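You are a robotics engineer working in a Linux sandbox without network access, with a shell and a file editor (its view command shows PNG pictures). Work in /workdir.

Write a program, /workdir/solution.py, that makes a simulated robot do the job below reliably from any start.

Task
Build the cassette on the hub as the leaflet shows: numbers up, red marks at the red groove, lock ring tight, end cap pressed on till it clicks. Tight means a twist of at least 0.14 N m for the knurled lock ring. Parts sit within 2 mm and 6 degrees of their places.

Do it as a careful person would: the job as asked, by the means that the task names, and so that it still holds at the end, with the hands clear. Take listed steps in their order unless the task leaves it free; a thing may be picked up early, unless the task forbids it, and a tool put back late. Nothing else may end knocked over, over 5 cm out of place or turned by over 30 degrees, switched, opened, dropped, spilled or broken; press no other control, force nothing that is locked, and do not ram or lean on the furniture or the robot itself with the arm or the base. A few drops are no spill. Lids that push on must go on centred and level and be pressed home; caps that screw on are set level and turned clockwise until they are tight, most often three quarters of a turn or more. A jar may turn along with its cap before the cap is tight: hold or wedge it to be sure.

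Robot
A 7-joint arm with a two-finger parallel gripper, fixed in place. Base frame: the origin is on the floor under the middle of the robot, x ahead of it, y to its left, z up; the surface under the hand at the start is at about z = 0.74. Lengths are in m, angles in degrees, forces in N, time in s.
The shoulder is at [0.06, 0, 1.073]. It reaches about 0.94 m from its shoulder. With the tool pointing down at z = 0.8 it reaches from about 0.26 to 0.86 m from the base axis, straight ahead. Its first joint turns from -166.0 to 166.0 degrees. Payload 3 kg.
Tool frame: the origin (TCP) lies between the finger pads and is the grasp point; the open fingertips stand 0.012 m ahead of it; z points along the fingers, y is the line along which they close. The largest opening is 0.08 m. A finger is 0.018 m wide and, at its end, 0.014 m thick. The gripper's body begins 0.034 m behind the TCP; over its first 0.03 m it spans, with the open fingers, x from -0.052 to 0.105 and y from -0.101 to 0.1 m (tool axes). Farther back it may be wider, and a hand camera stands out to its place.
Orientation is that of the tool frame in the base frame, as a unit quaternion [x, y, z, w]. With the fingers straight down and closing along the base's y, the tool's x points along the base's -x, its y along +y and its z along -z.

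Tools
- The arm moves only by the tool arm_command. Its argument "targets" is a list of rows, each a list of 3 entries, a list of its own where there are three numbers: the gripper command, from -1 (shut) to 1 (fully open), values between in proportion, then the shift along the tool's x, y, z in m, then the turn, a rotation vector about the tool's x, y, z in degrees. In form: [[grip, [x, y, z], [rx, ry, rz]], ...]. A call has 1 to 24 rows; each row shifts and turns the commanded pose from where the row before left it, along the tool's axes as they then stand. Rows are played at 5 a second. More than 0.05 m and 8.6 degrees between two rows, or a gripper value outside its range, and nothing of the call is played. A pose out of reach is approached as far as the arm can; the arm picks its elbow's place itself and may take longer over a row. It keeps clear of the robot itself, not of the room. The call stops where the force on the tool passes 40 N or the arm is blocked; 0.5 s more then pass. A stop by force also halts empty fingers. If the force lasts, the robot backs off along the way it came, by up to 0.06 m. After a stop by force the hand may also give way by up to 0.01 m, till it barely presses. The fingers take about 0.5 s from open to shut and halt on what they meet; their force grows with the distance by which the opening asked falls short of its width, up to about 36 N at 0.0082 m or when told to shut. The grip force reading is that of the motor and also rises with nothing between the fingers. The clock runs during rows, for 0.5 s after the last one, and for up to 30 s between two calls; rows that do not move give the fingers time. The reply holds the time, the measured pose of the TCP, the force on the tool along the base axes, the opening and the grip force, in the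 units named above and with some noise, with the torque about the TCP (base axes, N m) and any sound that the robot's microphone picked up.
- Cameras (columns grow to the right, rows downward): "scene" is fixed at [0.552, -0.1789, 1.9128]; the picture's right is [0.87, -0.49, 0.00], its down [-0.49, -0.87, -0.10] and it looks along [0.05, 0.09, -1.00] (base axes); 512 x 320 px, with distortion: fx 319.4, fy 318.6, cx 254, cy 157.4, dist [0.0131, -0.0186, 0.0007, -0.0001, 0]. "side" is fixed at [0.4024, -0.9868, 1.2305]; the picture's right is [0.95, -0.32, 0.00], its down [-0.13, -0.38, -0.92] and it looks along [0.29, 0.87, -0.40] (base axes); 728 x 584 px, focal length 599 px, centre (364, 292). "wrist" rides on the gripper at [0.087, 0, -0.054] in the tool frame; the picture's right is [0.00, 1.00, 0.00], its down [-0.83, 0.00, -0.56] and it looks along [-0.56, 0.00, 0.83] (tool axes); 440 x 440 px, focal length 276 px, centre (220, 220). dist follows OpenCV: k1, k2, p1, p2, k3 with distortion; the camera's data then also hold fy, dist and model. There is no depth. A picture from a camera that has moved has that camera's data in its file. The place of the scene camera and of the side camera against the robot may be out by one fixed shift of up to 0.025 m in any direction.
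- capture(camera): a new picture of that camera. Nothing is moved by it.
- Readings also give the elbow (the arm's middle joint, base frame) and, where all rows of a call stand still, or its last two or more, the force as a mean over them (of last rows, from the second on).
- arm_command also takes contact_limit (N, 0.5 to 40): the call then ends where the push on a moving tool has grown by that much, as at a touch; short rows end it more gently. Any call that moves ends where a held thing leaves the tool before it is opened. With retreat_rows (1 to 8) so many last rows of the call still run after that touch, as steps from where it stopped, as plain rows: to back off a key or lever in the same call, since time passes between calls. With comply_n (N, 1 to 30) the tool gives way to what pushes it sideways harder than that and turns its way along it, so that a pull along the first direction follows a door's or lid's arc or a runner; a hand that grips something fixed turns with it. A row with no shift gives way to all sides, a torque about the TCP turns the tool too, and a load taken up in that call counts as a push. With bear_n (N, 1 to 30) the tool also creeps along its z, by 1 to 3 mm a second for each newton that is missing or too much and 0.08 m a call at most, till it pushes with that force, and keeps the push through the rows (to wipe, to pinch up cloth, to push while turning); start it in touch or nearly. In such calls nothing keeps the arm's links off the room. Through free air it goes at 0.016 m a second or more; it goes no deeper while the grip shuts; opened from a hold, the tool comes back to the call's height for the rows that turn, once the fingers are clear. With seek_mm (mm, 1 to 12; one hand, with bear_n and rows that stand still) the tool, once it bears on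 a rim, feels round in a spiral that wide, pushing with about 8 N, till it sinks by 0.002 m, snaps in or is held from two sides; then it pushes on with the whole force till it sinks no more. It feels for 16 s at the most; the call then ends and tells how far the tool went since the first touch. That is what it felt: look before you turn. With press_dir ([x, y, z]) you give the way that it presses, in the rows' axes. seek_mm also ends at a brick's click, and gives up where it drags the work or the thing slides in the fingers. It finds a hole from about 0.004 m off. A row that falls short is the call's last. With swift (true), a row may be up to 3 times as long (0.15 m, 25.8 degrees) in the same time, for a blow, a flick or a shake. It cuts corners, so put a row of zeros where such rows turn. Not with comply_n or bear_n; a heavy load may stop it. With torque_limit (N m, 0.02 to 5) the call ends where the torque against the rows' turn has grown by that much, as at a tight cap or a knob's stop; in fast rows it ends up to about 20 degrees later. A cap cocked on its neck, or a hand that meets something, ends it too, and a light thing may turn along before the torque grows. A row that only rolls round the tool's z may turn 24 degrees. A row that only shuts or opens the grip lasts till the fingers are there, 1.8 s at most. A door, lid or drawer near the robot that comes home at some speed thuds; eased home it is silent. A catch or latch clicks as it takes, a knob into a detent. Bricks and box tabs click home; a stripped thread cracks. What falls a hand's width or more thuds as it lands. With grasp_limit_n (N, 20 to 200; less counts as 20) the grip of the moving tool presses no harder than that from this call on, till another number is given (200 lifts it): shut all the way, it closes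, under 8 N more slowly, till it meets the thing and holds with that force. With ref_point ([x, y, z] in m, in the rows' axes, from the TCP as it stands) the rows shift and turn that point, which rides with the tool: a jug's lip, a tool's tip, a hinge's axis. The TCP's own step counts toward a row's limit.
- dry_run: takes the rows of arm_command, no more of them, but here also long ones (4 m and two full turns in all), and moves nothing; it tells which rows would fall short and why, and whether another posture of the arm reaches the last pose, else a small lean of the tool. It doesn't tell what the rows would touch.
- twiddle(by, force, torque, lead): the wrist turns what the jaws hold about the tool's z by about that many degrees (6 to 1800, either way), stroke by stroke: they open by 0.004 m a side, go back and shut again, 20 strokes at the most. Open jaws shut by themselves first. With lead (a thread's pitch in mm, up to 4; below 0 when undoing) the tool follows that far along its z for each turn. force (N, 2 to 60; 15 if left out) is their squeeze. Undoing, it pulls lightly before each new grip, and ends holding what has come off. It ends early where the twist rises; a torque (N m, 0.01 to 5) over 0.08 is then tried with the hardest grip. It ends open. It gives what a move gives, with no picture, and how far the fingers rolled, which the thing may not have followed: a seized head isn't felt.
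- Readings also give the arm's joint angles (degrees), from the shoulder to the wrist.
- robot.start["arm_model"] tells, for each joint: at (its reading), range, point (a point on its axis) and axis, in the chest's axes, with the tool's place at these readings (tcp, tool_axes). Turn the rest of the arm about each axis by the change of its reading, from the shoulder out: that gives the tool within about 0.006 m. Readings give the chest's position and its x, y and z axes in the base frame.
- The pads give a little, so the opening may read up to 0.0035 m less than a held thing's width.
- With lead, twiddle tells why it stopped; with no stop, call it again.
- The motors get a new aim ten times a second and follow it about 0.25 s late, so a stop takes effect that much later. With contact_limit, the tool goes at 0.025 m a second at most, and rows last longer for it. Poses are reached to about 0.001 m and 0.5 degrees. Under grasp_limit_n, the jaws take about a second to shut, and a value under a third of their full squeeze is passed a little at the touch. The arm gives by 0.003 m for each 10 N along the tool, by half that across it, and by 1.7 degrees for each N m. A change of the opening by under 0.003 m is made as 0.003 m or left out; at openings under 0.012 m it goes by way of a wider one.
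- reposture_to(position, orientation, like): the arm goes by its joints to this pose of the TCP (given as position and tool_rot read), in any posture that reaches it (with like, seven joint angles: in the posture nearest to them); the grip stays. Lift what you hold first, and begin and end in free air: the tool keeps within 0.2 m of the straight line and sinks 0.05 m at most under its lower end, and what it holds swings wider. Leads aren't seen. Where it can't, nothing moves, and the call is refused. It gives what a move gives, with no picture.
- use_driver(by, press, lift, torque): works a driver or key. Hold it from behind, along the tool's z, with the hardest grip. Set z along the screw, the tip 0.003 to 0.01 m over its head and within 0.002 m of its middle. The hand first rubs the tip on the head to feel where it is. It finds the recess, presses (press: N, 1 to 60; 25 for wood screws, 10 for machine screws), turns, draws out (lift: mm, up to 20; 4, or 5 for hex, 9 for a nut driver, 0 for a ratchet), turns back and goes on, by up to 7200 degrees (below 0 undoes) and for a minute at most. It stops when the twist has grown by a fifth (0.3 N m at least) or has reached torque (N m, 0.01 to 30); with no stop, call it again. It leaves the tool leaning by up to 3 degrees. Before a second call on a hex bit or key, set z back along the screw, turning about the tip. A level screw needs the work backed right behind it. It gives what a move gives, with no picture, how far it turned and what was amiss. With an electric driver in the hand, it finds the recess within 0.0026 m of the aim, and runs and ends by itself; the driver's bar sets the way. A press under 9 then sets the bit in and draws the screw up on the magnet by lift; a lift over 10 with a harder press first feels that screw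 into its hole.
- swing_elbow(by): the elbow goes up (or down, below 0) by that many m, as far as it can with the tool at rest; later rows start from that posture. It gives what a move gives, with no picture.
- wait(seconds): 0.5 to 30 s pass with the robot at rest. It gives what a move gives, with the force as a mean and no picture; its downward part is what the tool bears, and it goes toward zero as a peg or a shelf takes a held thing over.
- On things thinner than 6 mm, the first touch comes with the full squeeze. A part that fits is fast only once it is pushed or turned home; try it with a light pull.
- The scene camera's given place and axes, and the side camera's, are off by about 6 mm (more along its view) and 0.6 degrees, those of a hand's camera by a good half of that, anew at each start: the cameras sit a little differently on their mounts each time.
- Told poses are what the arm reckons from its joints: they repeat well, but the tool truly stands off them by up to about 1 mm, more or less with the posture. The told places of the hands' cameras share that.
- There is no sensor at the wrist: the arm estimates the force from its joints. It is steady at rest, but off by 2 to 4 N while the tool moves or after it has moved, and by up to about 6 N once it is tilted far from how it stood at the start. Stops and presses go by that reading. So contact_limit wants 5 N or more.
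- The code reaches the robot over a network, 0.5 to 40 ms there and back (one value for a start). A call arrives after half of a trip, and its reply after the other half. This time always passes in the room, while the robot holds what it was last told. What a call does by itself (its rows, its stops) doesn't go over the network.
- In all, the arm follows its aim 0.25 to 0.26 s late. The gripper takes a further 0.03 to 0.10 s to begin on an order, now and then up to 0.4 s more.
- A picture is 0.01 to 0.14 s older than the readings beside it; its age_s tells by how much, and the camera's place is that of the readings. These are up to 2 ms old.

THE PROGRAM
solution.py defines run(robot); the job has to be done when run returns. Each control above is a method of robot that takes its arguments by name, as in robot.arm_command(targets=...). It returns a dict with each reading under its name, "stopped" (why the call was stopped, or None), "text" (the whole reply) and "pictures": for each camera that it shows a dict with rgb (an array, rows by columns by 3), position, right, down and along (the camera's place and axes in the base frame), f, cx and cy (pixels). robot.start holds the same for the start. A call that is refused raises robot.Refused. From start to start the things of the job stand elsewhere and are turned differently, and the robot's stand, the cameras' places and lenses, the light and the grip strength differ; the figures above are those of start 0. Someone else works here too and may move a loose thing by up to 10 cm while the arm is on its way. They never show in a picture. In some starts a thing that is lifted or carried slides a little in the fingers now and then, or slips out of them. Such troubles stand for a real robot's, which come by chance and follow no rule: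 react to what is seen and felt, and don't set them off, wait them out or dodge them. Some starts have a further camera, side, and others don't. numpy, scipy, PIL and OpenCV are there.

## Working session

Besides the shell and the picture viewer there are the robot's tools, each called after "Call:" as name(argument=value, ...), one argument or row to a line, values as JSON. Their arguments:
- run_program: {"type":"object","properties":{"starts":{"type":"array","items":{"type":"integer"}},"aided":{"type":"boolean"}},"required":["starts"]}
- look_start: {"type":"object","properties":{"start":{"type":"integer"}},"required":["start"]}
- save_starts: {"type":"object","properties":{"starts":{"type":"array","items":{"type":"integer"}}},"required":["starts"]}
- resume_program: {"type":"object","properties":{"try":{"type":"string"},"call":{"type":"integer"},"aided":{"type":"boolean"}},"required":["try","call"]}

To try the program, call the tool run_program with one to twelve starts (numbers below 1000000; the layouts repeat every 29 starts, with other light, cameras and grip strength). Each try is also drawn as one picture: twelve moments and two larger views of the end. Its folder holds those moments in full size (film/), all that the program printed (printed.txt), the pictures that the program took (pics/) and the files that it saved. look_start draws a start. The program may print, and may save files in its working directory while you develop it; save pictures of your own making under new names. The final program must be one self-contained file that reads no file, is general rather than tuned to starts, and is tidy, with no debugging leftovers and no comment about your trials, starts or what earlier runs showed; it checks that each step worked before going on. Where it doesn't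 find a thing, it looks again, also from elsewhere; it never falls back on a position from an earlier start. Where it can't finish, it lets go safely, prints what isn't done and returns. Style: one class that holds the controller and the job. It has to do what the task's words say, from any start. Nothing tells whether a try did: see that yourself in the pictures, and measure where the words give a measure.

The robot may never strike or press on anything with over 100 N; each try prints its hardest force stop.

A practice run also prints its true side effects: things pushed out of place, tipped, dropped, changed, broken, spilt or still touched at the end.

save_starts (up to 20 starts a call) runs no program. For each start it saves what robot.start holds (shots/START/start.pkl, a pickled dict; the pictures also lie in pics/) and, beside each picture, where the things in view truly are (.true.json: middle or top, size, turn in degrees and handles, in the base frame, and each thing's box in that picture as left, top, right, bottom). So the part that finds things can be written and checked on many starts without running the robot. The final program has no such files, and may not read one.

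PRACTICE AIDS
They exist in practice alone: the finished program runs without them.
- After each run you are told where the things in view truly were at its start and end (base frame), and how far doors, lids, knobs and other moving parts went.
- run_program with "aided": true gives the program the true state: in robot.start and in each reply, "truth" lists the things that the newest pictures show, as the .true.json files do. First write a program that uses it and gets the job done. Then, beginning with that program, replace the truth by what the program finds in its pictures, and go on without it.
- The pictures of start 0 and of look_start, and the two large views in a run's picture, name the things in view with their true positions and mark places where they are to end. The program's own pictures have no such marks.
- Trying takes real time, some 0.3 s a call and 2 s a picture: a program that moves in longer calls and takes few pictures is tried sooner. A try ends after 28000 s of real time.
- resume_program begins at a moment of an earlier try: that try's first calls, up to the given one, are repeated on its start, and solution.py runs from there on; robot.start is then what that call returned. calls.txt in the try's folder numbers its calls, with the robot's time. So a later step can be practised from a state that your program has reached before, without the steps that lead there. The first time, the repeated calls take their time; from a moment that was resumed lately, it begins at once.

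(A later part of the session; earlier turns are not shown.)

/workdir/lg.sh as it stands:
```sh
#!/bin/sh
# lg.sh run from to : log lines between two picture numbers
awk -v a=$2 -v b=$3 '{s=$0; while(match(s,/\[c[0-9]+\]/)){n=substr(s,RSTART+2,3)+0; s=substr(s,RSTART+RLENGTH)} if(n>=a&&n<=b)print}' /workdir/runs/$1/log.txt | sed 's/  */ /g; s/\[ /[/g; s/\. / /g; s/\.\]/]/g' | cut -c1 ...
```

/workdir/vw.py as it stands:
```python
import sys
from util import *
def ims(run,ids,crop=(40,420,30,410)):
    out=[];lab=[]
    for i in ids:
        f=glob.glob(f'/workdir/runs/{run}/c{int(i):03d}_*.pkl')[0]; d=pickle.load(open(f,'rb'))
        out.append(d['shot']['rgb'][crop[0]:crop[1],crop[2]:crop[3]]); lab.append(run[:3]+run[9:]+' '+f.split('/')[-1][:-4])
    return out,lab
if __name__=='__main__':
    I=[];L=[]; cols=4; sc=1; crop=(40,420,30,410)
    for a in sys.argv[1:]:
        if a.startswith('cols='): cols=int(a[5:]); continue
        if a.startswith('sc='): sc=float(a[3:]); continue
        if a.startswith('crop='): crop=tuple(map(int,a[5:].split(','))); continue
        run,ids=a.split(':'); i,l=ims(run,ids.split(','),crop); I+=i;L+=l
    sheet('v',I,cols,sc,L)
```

Call:
resume_program(
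  try="038_start102",
  call=550,
)

```text
start 102: the program ran to its end; ended at 1354 s after 305 calls; force stops 0; side effects: none; picture: runs/041_start102/film.png
truly, at the start (base frame, m): spoke guard middle [0.853, 0.219, 0.765], turned -77.0 degrees; gold shim middle [0.774, 0.118, 0.765], turned -77.0 degrees; thirty-two tooth sprocket middle [0.731, -0.388, 0.765], turned -124.0 degrees; black spacer middle [0.672, -0.048, 0.765], turned -77.0 degrees; twenty-nine tooth sprocket middle [0.899, 0.06, 0.765], turned -27.0 degrees; black spacer middle [0.656, 0.025, 0.765], turned -77.0 degrees; twenty-six tooth sprocket middle [0.749, -0.543, 0.765], turned -69.0 degrees; black spacer middle [0.505, -0.328, 0.765], turned -89.0 degrees; twenty-three tooth sprocket middle [0.761, 0.014, 0.765], turned -102.0 degrees; black spacer middle [0.506, -0.403, 0.765], turned -89.0 degrees; twenty tooth sprocket middle [0.619, -0.571, 0.765], turned -29.0 degrees; black spacer middle [0.508, -0.478, 0.765], turned -89.0 degrees; eighteen tooth sprocket middle [0.705, 0.216, 0.765], turned -47.0 degrees; black spacer middle [0.509, -0.553, 0.765], turned -89.0 degrees; sixteen tooth sprocket middle [0.594, -0.345, 0.765], turned -144.0 degrees; black spacer middle [0.624, 0.167, 0.765], turned -77.0 degrees
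truly, at the end (base frame, m): spoke guard middle [0.7, -0.15, 0.85], turned 61.0 degrees; gold shim middle [0.7, -0.151, 0.853], turned -139.0 degrees; thirty-two tooth sprocket middle [0.7, -0.15, 0.855], turned -90.0 degrees; black spacer middle [0.7, -0.149, 0.882], turned 84.0 degrees; twenty-nine tooth sprocket middle [0.7, -0.15, 0.859], turned -90.0 degrees; black spacer middle [0.7, -0.149, 0.87], turned 141.0 degrees; twenty-six tooth sprocket middle [0.7, -0.15, 0.863], turned -90.0 degrees; black spacer middle [0.699, -0.15, 0.861], turned -148.0 degrees; twenty-three tooth sprocket middle [0.7, -0.15, 0.868], turned -90.0 degrees; black spacer middle [0.7, -0.149, 0.865], turned 72.0 degrees; twenty tooth sprocket middle [0.7, -0.15, 0.872], turned -90.0 degrees; black spacer middle [0.7, -0.149, 0.874], turned 72.0 degrees; eighteen tooth sprocket middle [0.7, -0.15, 0.876], turned -91.0 degrees; black spacer middle [0.701, -0.15, 0.878], turned 34.0 degrees; sixteen tooth sprocket middle [0.699, -0.15, 0.88], turned -90.0 degrees; black spacer middle [0.699, -0.149, 0.857], turned 143.0 degrees
The cassette step is done
```

Call:
resume_program(
  try="036_start107",
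  call=444,
)

```text
start 107: the program ran to its end; ended at 1408 s after 346 calls; force stops 0; side effects: none; picture: runs/042_start107/film.png
truly, at the start (base frame, m): spoke guard middle [0.647, 0.23, 0.765], turned -107.0 degrees; gold shim middle [0.529, 0.181, 0.765], turned -107.0 degrees; thirty-two tooth sprocket middle [0.772, -0.316, 0.765], turned -139.0 degrees; black spacer middle [0.359, 0.085, 0.765], turned -107.0 degrees; twenty-nine tooth sprocket middle [0.61, 0.069, 0.765], turned -57.0 degrees; black spacer middle [0.381, 0.157, 0.765], turned -107.0 degrees; twenty-six tooth sprocket middle [0.75, -0.47, 0.765], turned -84.0 degrees; black spacer middle [0.569, -0.2, 0.765], turned -104.0 degrees; twenty-three tooth sprocket middle [0.467, 0.095, 0.765], turned -132.0 degrees; black spacer middle [0.551, -0.273, 0.765], turned -104.0 degrees; twenty tooth sprocket middle [0.618, -0.464, 0.765], turned -44.0 degrees; black spacer middle [0.534, -0.346, 0.765], turned -104.0 degrees; eighteen tooth sprocket middle [0.517, 0.3, 0.765], turned -77.0 degrees; black spacer middle [0.516, -0.419, 0.765], turned -104.0 degrees; sixteen tooth sprocket middle [0.652, -0.239, 0.765], turned -159.0 degrees; black spacer middle [0.422, 0.296, 0.765], turned -107.0 degrees
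truly, at the end (base frame, m): spoke guard middle [0.6, -0.1, 0.85], turned -180.0 degrees; gold shim middle [0.6, -0.101, 0.853], turned -103.0 degrees; thirty-two tooth sprocket middle [0.6, -0.1, 0.855], turned -90.0 degrees; black spacer middle [0.359, 0.085, 0.765], turned -107.0 degrees; twenty-nine tooth sprocket middle [0.6, -0.1, 0.859], turned -90.0 degrees; black spacer middle [0.6, -0.1, 0.861], turned -165.0 degrees; twenty-six tooth sprocket middle [0.6, -0.1, 0.863], turned -90.0 degrees; black spacer middle [0.569, -0.2, 0.765], turned -104.0 degrees; twenty-three tooth sprocket middle [0.6, -0.1, 0.868], turned -90.0 degrees; black spacer middle [0.6, -0.1, 0.874], turned -13.0 degrees; twenty tooth sprocket middle [0.6, -0.1, 0.872], turned -90.0 degrees; black spacer middle [0.601, -0.1, 0.865], turned -26.0 degrees; eighteen tooth sprocket middle [0.314, -0.218, 0.741], turned -106.0 degrees; black spacer middle [0.6, -0.101, 0.87], turned -27.0 degrees; sixteen tooth sprocket middle [0.652, -0.239, 0.765], turned -159.0 degrees; black spacer middle [0.6, -0.1, 0.857], turned -166.0 degrees
Stopped the 18T sprocket did not go on
```

```bash
cd /workdir; ls -d runs/04*; for r in runs/04[0-2]*; do echo "== $r"; ./lg.sh ${r#runs/} 0 200 130 | grep -v "hunches\|held\|sight" | head -48; done
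```

```text
runs/040_start104
runs/041_start102
runs/042_start107
== runs/040_start104
* 12T sprocket 719.9
 [c001] [c002] INSPECT [616 -162 753] -> [615.7 -161.7 753.7] lean 1 sc 0.88 True
 mark [0.01, 0.01] UPTURNED
 [c003] spot [368 -197 740] room 120.0
 grip 12T sprocket cost 4.80 depth 3.7 room 5 8.4 yaw -67 pitch 43
 [c004] [c005] hover [615.8 -161.4 752.8] d [0.1 0.3 -1 ] [0.1 0.2 0.5] lean 0.0 sc 0.83 0.88
 STOP stopped in row 5: the force on the tool changed by as much as was asked; th [617.1 -163.3 767.2] [-0.2, -2.6, 1.3]
 down [-0.3 0.4 3.2] F [-0.2, -2.6, 1.3]
 STOP stopped in row 4: the force on the tool changed by as much as was asked; th [616.4 -164.4 766.9] [-0.4, -2.8, 0.9]
 down [0.4 -0.7 2.9] F [-0.4, -2.8, 0.9]
 op 42.8 15.3
 take failed op 42.8
 [c007] [c008] INSPECT [615 -156 754] -> [615.5 -155.2 751.5] lean 23 sc 0.83 True
 mark [0.02, 0.01] UPTURNED
 [c009] spot [368 -197 740] room 120.0
 NOGRIP 12T sprocket 0
 DRAG [615 -155 751] [61 -35 0] 40 cost 0.9
 tool [592 -189 766] yaw -45 pitch 31 70
 STOP stopped in row 11: the force on the tool changed by as much as was asked; t [592 -189.6 770.7] [2.3, 0.6, 0.3]
 [c010] dragged [60.4 -33.8 1.2] 3.5 [-2.6, 2.2, 5.7]
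 [c013] [c014] INSPECT [670 -187 753] -> [670 -185.2 752.8] lean 1 sc 0.70 True
 mark [0.01, 0.01] UPTURNED
 [c015] spot [368 -197 740] room 120.0
 grip 12T sprocket cost 4.18 depth 3.7 room 18 17.3 yaw -15 pitch 30
 [c016] [c017] hover [670.8 -185.3 752 ] d [0.8 -0.1 -0.7] [0.1 0.2 -0.2] lean 0.0 sc 0.69 0.72
 down [0.2 0.2 3.5] F [0.6, -0.9, 6.1]
 STOP stopped in row 4: the force on the tool changed by as much as was asked; th [670.6 -185.1 767 ] [2.3, -1.1, 0.5]
 down [0.1 0.1 3.8] F [2.3, -1.1, 0.5]
 op 43.7 0.0
 take failed op 43.7
 [c019] [c020] INSPECT [667 -184 749] -> [667.6 -182.6 753 ] lean 1 sc 0.83 True
 mark [0.01, 0.02] UPTURNED
 [c021] spot [368 -197 740] room 120.0
 grip 12T sprocket cost 4.28 depth 3.7 room 17 6.2 yaw -100 pitch 30
 [c022] [c023] hover [667.5 -183.6 752.2] d [-0.1 -1 -0.8] [0.1 -0.9 0 ] lean 0.0 sc 0.72 0.69
 STOP stopped in row 5: the force on the tool changed by as much as was asked; th [668.2 -183.4 767.3] [1.1, 0.6, 1.1]
 down [-0 0.6 3.9] F [1.1, 0.6, 1.1]
 STOP stopped in row 4: the force on the tool changed by as much as was asked; th [667.8 -183.1 767.3] [0.8, -0.7, 1.6]
 down [-0.1 0.2 3.9] F [0.8, -0.7, 1.6]
 op 43.7 0.1
 take failed op 43.7
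 [c025] [c026] INSPECT [668 -173 750] -> [669.2 -172.3 754.3] lean 2 sc 0.82 True
 mark [0.02, 0.02] UPTURNED
 [c027] spot [368 -197 740] room 120.0
 grip 12T sprocket cost 3.93 depth 3.7 room 13 5.3 yaw -51 pitch 43
 [c028] [c029] hover [668.6 -172.3 752.4] d [-0.6 -0 -1.9] [-0.2 -0 -0 ] lean 0.0 sc 0.81 0.84
 STOP stopped in row 5: the force on the tool changed by as much as was asked; th [670.5 -174 766.8] [2.2, -0.4, 2.0]
 down [0 0.3 3.2] F [2.2, -0.4, 2.0]
== runs/041_start102
* spacer 736.2
 [c001] [c002] INSPECT [677 -55 752] -> [676.5 -56.4 765.5] lean 31 sc 0.91 True
 grip spacer cost 7.00 depth 3.0 room 5 2.7 yaw 108 pitch 70
 [c003] [c004] hover [677.5 -56.6 764.9] d [1 -0.2 -0.6] [-0.5 -0.6 0.2] lean 30.8 sc 0.81 0.82
 down [0.4 -0.4 0.5] F [2.4, 1.2, 0.2]
 op 37.2 19.1
 take failed op 37.2
 [c006] [c007] INSPECT [681 -77 745] -> [679.5 -75.2 756.8] lean 45 sc 0.68 True
 NOGRIP spacer 0
 DRAG [680 -75 757] [-70 0 0] 17 cost 1.3
 tool [675 -60 785] yaw 105 pitch 43 0
 STOP stopped in row 14: the force on the tool changed by as much as was asked; t [675.7 -61.7 783.9] [3.9, 1.6, 2.3]
 [c008] dragged [-70 1.6 0.7] -2.5 [5.0, 1.4, -3.0]
 [c011] [c012] INSPECT [644 -86 747] -> [644.4 -84.4 750.1] lean 21 sc 0.63 True
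 NOGRIP spacer 0
 DRAG [644 -84 750] [-54 45 0] 20 cost 1.4
 tool [639 -78 763] yaw 90 pitch 43 0
 STOP stopped in row 10: the force on the tool changed by as much as was asked; t [638.8 -78.4 766.9] [2.5, 1.1, -0.2]
 [c013] dragged [-53.5 45.4 -0.3] 3.1 [3.4, 1.9, -0.8]
 [c016] [c017] INSPECT [643 -85 751] -> [643.9 -83.9 750.9] lean 21 sc 0.66 True
 NOGRIP spacer 0
 DRAG [644 -84 751] [-54 45 0] 22 cost 1.3
 tool [639 -78 764] yaw 90 pitch 43 0
 STOP stopped in row 11: the force on the tool changed by as much as was asked; t [638.6 -77.5 766.9] [2.9, 2.3, -0.7]
 [c018] dragged [-53.6 45.2 0.2] 2.3 [3.6, -1.1, -2.3]
 [c021] [c022] INSPECT [777 -207 753] -> [772.3 -188.6 763.2] lean 34 sc 0.02 False
 [c023] [c024] INSPECT [642 -85 756] -> [643.6 -83.6 750.4] lean 21 sc 0.69 True
 NOGRIP spacer 0
 DRAG [644 -84 750] [-54 45 0] 22 cost 1.3
 tool [638 -78 763] yaw 90 pitch 43 0
 STOP stopped in row 10: the force on the tool changed by as much as was asked; t [638.3 -77.9 766.9] [4.3, 2.6, 1.6]
 [c025] dragged [-53.7 45.4 0.1] 2.8 [3.1, -0.8, -2.3]
 [c028] [c029] INSPECT [644 -85 746] -> [643.4 -84.3 751.2] lean 21 sc 0.68 True
 NOGRIP spacer 0
 DRAG [643 -84 751] [-54 45 0] 22 cost 1.3
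 tool [638 -78 764] yaw 90 pitch 43 0
 STOP stopped in row 10: the force on the tool changed by as much as was asked; t [638.3 -77.7 767.1] [3.5, 1.0, -0.9]
 [c030] dragged [-54 44.6 0 ] 2.2 [4.5, 3.1, -0.9]
 no posture
 [c033] no posture
 [c034] INSPECT [766 -201 767] -> [763.3 -186.8 771.4] lean 40 sc 0.14 False
 [c035] [c036] INSPECT [642 -85 752] -> [643.5 -84.1 748.2] lean 20 sc 0.65 True
 NOGRIP spacer 0
 DRAG [643 -84 748] [-54 45 0] 17 cost 1.5
 tool [638 -78 761] yaw 90 pitch 43 0
 STOP stopped in row 8: the force on the tool changed by as much as was asked; th [638.1 -78.2 767 ] [3.8, 1.2, 1.2]
 [c037] dragged [-53.6 45.8 -0.2] 5.2 [3.9, 2.6, -0.8]
 [c040] [c041] INSPECT [641 -85 756] -> [642.9 -83.6 750.6] lean 21 sc 0.68 True
== runs/042_start107
* 18T sprocket 600.9
 [c001] [c002] INSPECT [593 -41 765] -> [593.7 -39.3 769.8] lean 27 sc 0.57 True
 mark [0.03, 0.04] UPTURNED
 [c003] spot [323 -202 740] room 130.0
 NOGRIP 18T sprocket 0
 DRAG [594 -39 770] [-35 61 0] 10 cost 2.2
 tool [549 -5 773] yaw 90 pitch 43 70
 STOP stopped in row 12: the force on the tool changed by as much as was asked; t [549.4 -5.5 774.5] [-0.1, 0.6, 2.2]
 [c004] dragged [-35.2 60.3 -0.1] 0.0 [0.9, 0.2, -1.8]
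 [c008] [c009] INSPECT [595 -42 765] -> [593.8 -39.3 770 ] lean 27 sc 0.58 True
 mark [0.03, 0.04] UPTURNED
 [c010] spot [323 -202 740] room 130.0
 NOGRIP 18T sprocket 0
 DRAG [594 -39 770] [-35 61 0] 10 cost 2.2
 tool [549 -5 774] yaw 90 pitch 43 70
 STOP stopped in row 12: the force on the tool changed by as much as was asked; t [549.6 -5.5 774.4] [-1.1, 0.7, 1.0]
 [c011] dragged [-35.9 60.5 0.3] -0.2 [0.7, -1.8, 0.3]
 [c015] [c016] INSPECT [594 -39 769] -> [593.7 -38.9 770 ] lean 27 sc 0.59 True
 mark [0.03, 0.04] UPTURNED
 [c017] spot [323 -202 740] room 130.0
 NOGRIP 18T sprocket 0
 DRAG [594 -39 770] [-35 61 0] 11 cost 2.2
 tool [551 -5 774] yaw 90 pitch 43 70
 STOP stopped in row 13: the force on the tool changed by as much as was asked; t [551.2 -4.8 774.6] [-1.0, 1.4, 2.1]
 [c018] dragged [-35.7 60.1 -0.3] -0.0 [-1.5, -0.1, -0.4]
 [c022] [c023] INSPECT [594 -40 768] -> [593.9 -38.4 769.7] lean 26 sc 0.59 True
 mark [0.03, 0.04] UPTURNED
 [c024] spot [323 -202 740] room 130.0
 NOGRIP 18T sprocket 0
 DRAG [594 -38 770] [-35 61 0] 11 cost 2.2
 tool [549 -4 773] yaw 90 pitch 43 70
 STOP stopped in row 12: the force on the tool changed by as much as was asked; t [549.3 -4.5 774.2] [-0.2, 2.0, 1.8]
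 [c025] dragged [-35.3 60.9 0.1] -0.3 [0.3, -1.0, 0.1]
 [c029] [c030] INSPECT [595 -40 765] -> [594 -38.3 770.1] lean 26 sc 0.61 True
 mark [0.02, 0.03] UPTURNED
 [c031] spot [323 -202 740] room 130.0
 NOGRIP 18T sprocket 0
 DRAG [594 -38 770] [-35 61 0] 15 cost 2.1
 tool [549 -4 774] yaw 90 pitch 43 70
 STOP stopped in row 12: the force on the tool changed by as much as was asked; t [549.4 -4.4 774.6] [-0.2, 1.8, 2.6]
 [c032] dragged [-35.3 60.1 -0.2] -0.3 [0.3, -0.6, 0.1]
 [c036] [c037] INSPECT [594 -39 769] -> [594 -37.8 769.3] lean 27 sc 0.60 True
 mark [0.02, 0.03] UPTURNED
 [c038] spot [323 -202 740] room 130.0
 NOGRIP 18T sprocket 0
 DRAG [594 -38 769] [-35 61 0] 11 cost 2.2
 tool [549 -4 773] yaw 90 pitch 43 70
 STOP stopped in row 10: the force on the tool changed by as much as was asked; t [549.1 -4.4 775 ] [-1.7, 1.9, 3.6]
```

```bash
cd /workdir && ls -l --time-style=full-iso runs/04[0-2]*/calls.txt runs/04[0-2]*/c000* | awk '{print $7,$9}'; for r in 040_start104 041_start102 042_start107; do echo "== $r"; ./lg.sh $r 28 200 110 | grep -v "hunches\|held\|sight\|changed by\|spot\|hover\|tool \[\|down" | tail -32; done; python3 vw.py 040_start104:5,10,11,17 041_start102:7,8,13,17 042_start107:1,2,4,5 crop=60,400,50,390 sc=1.2
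```

```text
00:50:09.575227747 runs/040_start104/c000_17_search.pkl
00:00:00.000000000 runs/040_start104/calls.txt
01:16:41.386975513 runs/041_start102/c000_15_search.pkl
00:00:00.000000000 runs/041_start102/calls.txt
01:46:41.714722156 runs/042_start107/c000_12_search.pkl
00:00:00.000000000 runs/042_start107/calls.txt
== 040_start104
 op 42.5 24.2
 take failed op 42.5
 no posture
 [c031] [c032] INSPECT [666 -166 750] -> [666.4 -164.9 752.7] lean 1 sc 0.85 True
 mark [0.01, 0.01] UPTURNED
 grip 12T sprocket cost 6.06 depth 3.7 room 11 6.4 yaw -40 pitch 43
 DRAG [666 -165 753] [69 12 0] 40 cost 0.1
 [c034] dragged [58.1 11.7 -0.3] 2.6 [0.5, -1.1, -0.3]
 [c037] [c038] INSPECT [717 -157 747] -> [717.2 -156.6 749.7] lean 19 sc 0.88 True
 mark [0.02, 0.02] UPTURNED
 grip 12T sprocket cost 3.10 depth 6.2 room 14 33.1 yaw -96 pitch 43
 op 50.5 24.2
 FLIP [368 -197 859] yaw 60 cost 0.8
 HEARD thud
 [c044] [c045] INSPECT [351 -213 742] -> [352.5 -212.5 743.4] lean 0 sc 0.91 True
 mark [0.42, 0.4] 
 grip 12T sprocket cost 3.08 depth 3.7 room 23 79.0 yaw -79 pitch 30
 op 50.5 22.0
 [c052] seat [0 -0.1 -0.1] [-0.1 -0 0.2] sc 0.64 True
The cassette step is done
== 041_start102
 NOGRIP spacer 0
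 DRAG [643 -84 751] [-54 45 0] 22 cost 1.3
 [c030] dragged [-54 44.6 0 ] 2.2 [4.5, 3.1, -0.9]
 no posture
 [c033] no posture
 [c034] INSPECT [766 -201 767] -> [763.3 -186.8 771.4] lean 40 sc 0.14 False
 [c035] [c036] INSPECT [642 -85 752] -> [643.5 -84.1 748.2] lean 20 sc 0.65 True
 NOGRIP spacer 0
 DRAG [643 -84 748] [-54 45 0] 17 cost 1.5
 [c037] dragged [-53.6 45.8 -0.2] 5.2 [3.9, 2.6, -0.8]
 [c040] [c041] INSPECT [641 -85 756] -> [642.9 -83.6 750.6] lean 21 sc 0.68 True
 NOGRIP spacer 0
 DRAG [643 -84 751] [-54 45 0] 23 cost 1.2
 [c042] dragged [-53.2 45.1 -0.2] -2.0 [4.4, 2.9, -1.0]
 [c045] [c046] INSPECT [626 -79 751] -> [627.6 -78 743.7] lean 4 sc 0.78 True
 NOGRIP spacer 0
 DRAG [628 -78 744] [-35 61 0] 26 cost 1.7
 dragged [-2.2 3.1 1.2] -2.5 [3.0, 2.6, 0.0]
 [c050] [c051] INSPECT [625 -76 743] -> [626.1 -74.1 742.5] lean 0 sc 0.81 True
 NOGRIP spacer 1
 DRAG [626 -74 742] [-24 66 0] 12 cost 1.9
 [c052] HEARD thud
 dragged [-23.9 66.1 0.9] -1.4 [3.7, -0.4, 2.1]
 [c055] [c056] INSPECT [604 -13 743] -> [605.5 -11.2 743.4] lean 0 sc 0.83 True
 grip spacer cost 4.37 depth 2.9 room 14 14.0 yaw 180 pitch 30
 op 34.1 0.0
 take failed op 34.1
 [c060] [c061] INSPECT [608 -12 743] -> [609.2 -10.7 744.1] lean 1 sc 0.80 True
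 grip spacer cost 4.88 depth 2.9 room 7 9.1 yaw 80 pitch 30
 op 40.3 32.4
 [c068] seat [0.6 0 1.3] [0 0.1 -0 ] sc 0.97 True
The cassette step is done
== 042_start107
 NOGRIP 18T sprocket 0
 DRAG [594 -37 770] [-35 61 0] 11 cost 2.2
 [c046] dragged [-34.9 60.8 0.1] -0.3 [0.0, 0.3, 1.0]
 [c050] [c051] INSPECT [593 -38 769] -> [593.9 -37.5 769.3] lean 27 sc 0.61 True
 mark [0.02, 0.03] UPTURNED
 NOGRIP 18T sprocket 0
 DRAG [594 -38 769] [-35 61 0] 11 cost 2.2
 [c053] dragged [-35.3 60.2 -0.3] 0.4 [0.2, 0.5, 0.6]
 [c057] [c058] INSPECT [592 -39 759] -> [591.9 -40 761.8] lean 12 sc 0.63 True
 mark [0.02, 0.03] UPTURNED
 NOGRIP 18T sprocket 0
 DRAG [592 -40 762] [-35 61 0] 11 cost 2.2
 [c060] dragged [-35.7 59.7 -0.2] -0.5 [0.6, 3.0, 0.9]
 [c063] [c064] INSPECT [586 -32 754] -> [586.1 -31.6 755.1] lean 1 sc 0.72 True
 mark [0.01, 0.02] UPTURNED
 NOGRIP 18T sprocket 0
 DRAG [586 -32 755] [-35 61 0] 14 cost 2.0
 [c066] dragged [-35.3 60.2 0.3] -2.0 [0.3, -2.7, 4.8]
 [c069] [c070] INSPECT [557 26 754] -> [557.3 25.3 754.3] lean 0 sc 0.77 True
 mark [0.03, 0.02] UPTURNED
 grip 18T sprocket cost 5.43 depth 2.5 room 4 18.3 yaw 79 pitch 43
 op 73.5 22.7
 FLIP [323 -202 859] yaw 60 cost 1.3
 HEARD thud
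 LOST 18T sprocket [556 25 875]
 [c076] [c077] INSPECT [557 26 752] -> [557.1 25.8 753.6] lean 1 sc 0.76 True
 mark [0.03, 0.02] UPTURNED
 grip 18T sprocket cost 5.41 depth 2.5 room 5 18.0 yaw 79 pitch 43
 op 73.5 22.5
 FLIP [323 -202 859] yaw 60 cost 1.3
 HEARD thud
Stopped the 18T sprocket did not go on
```

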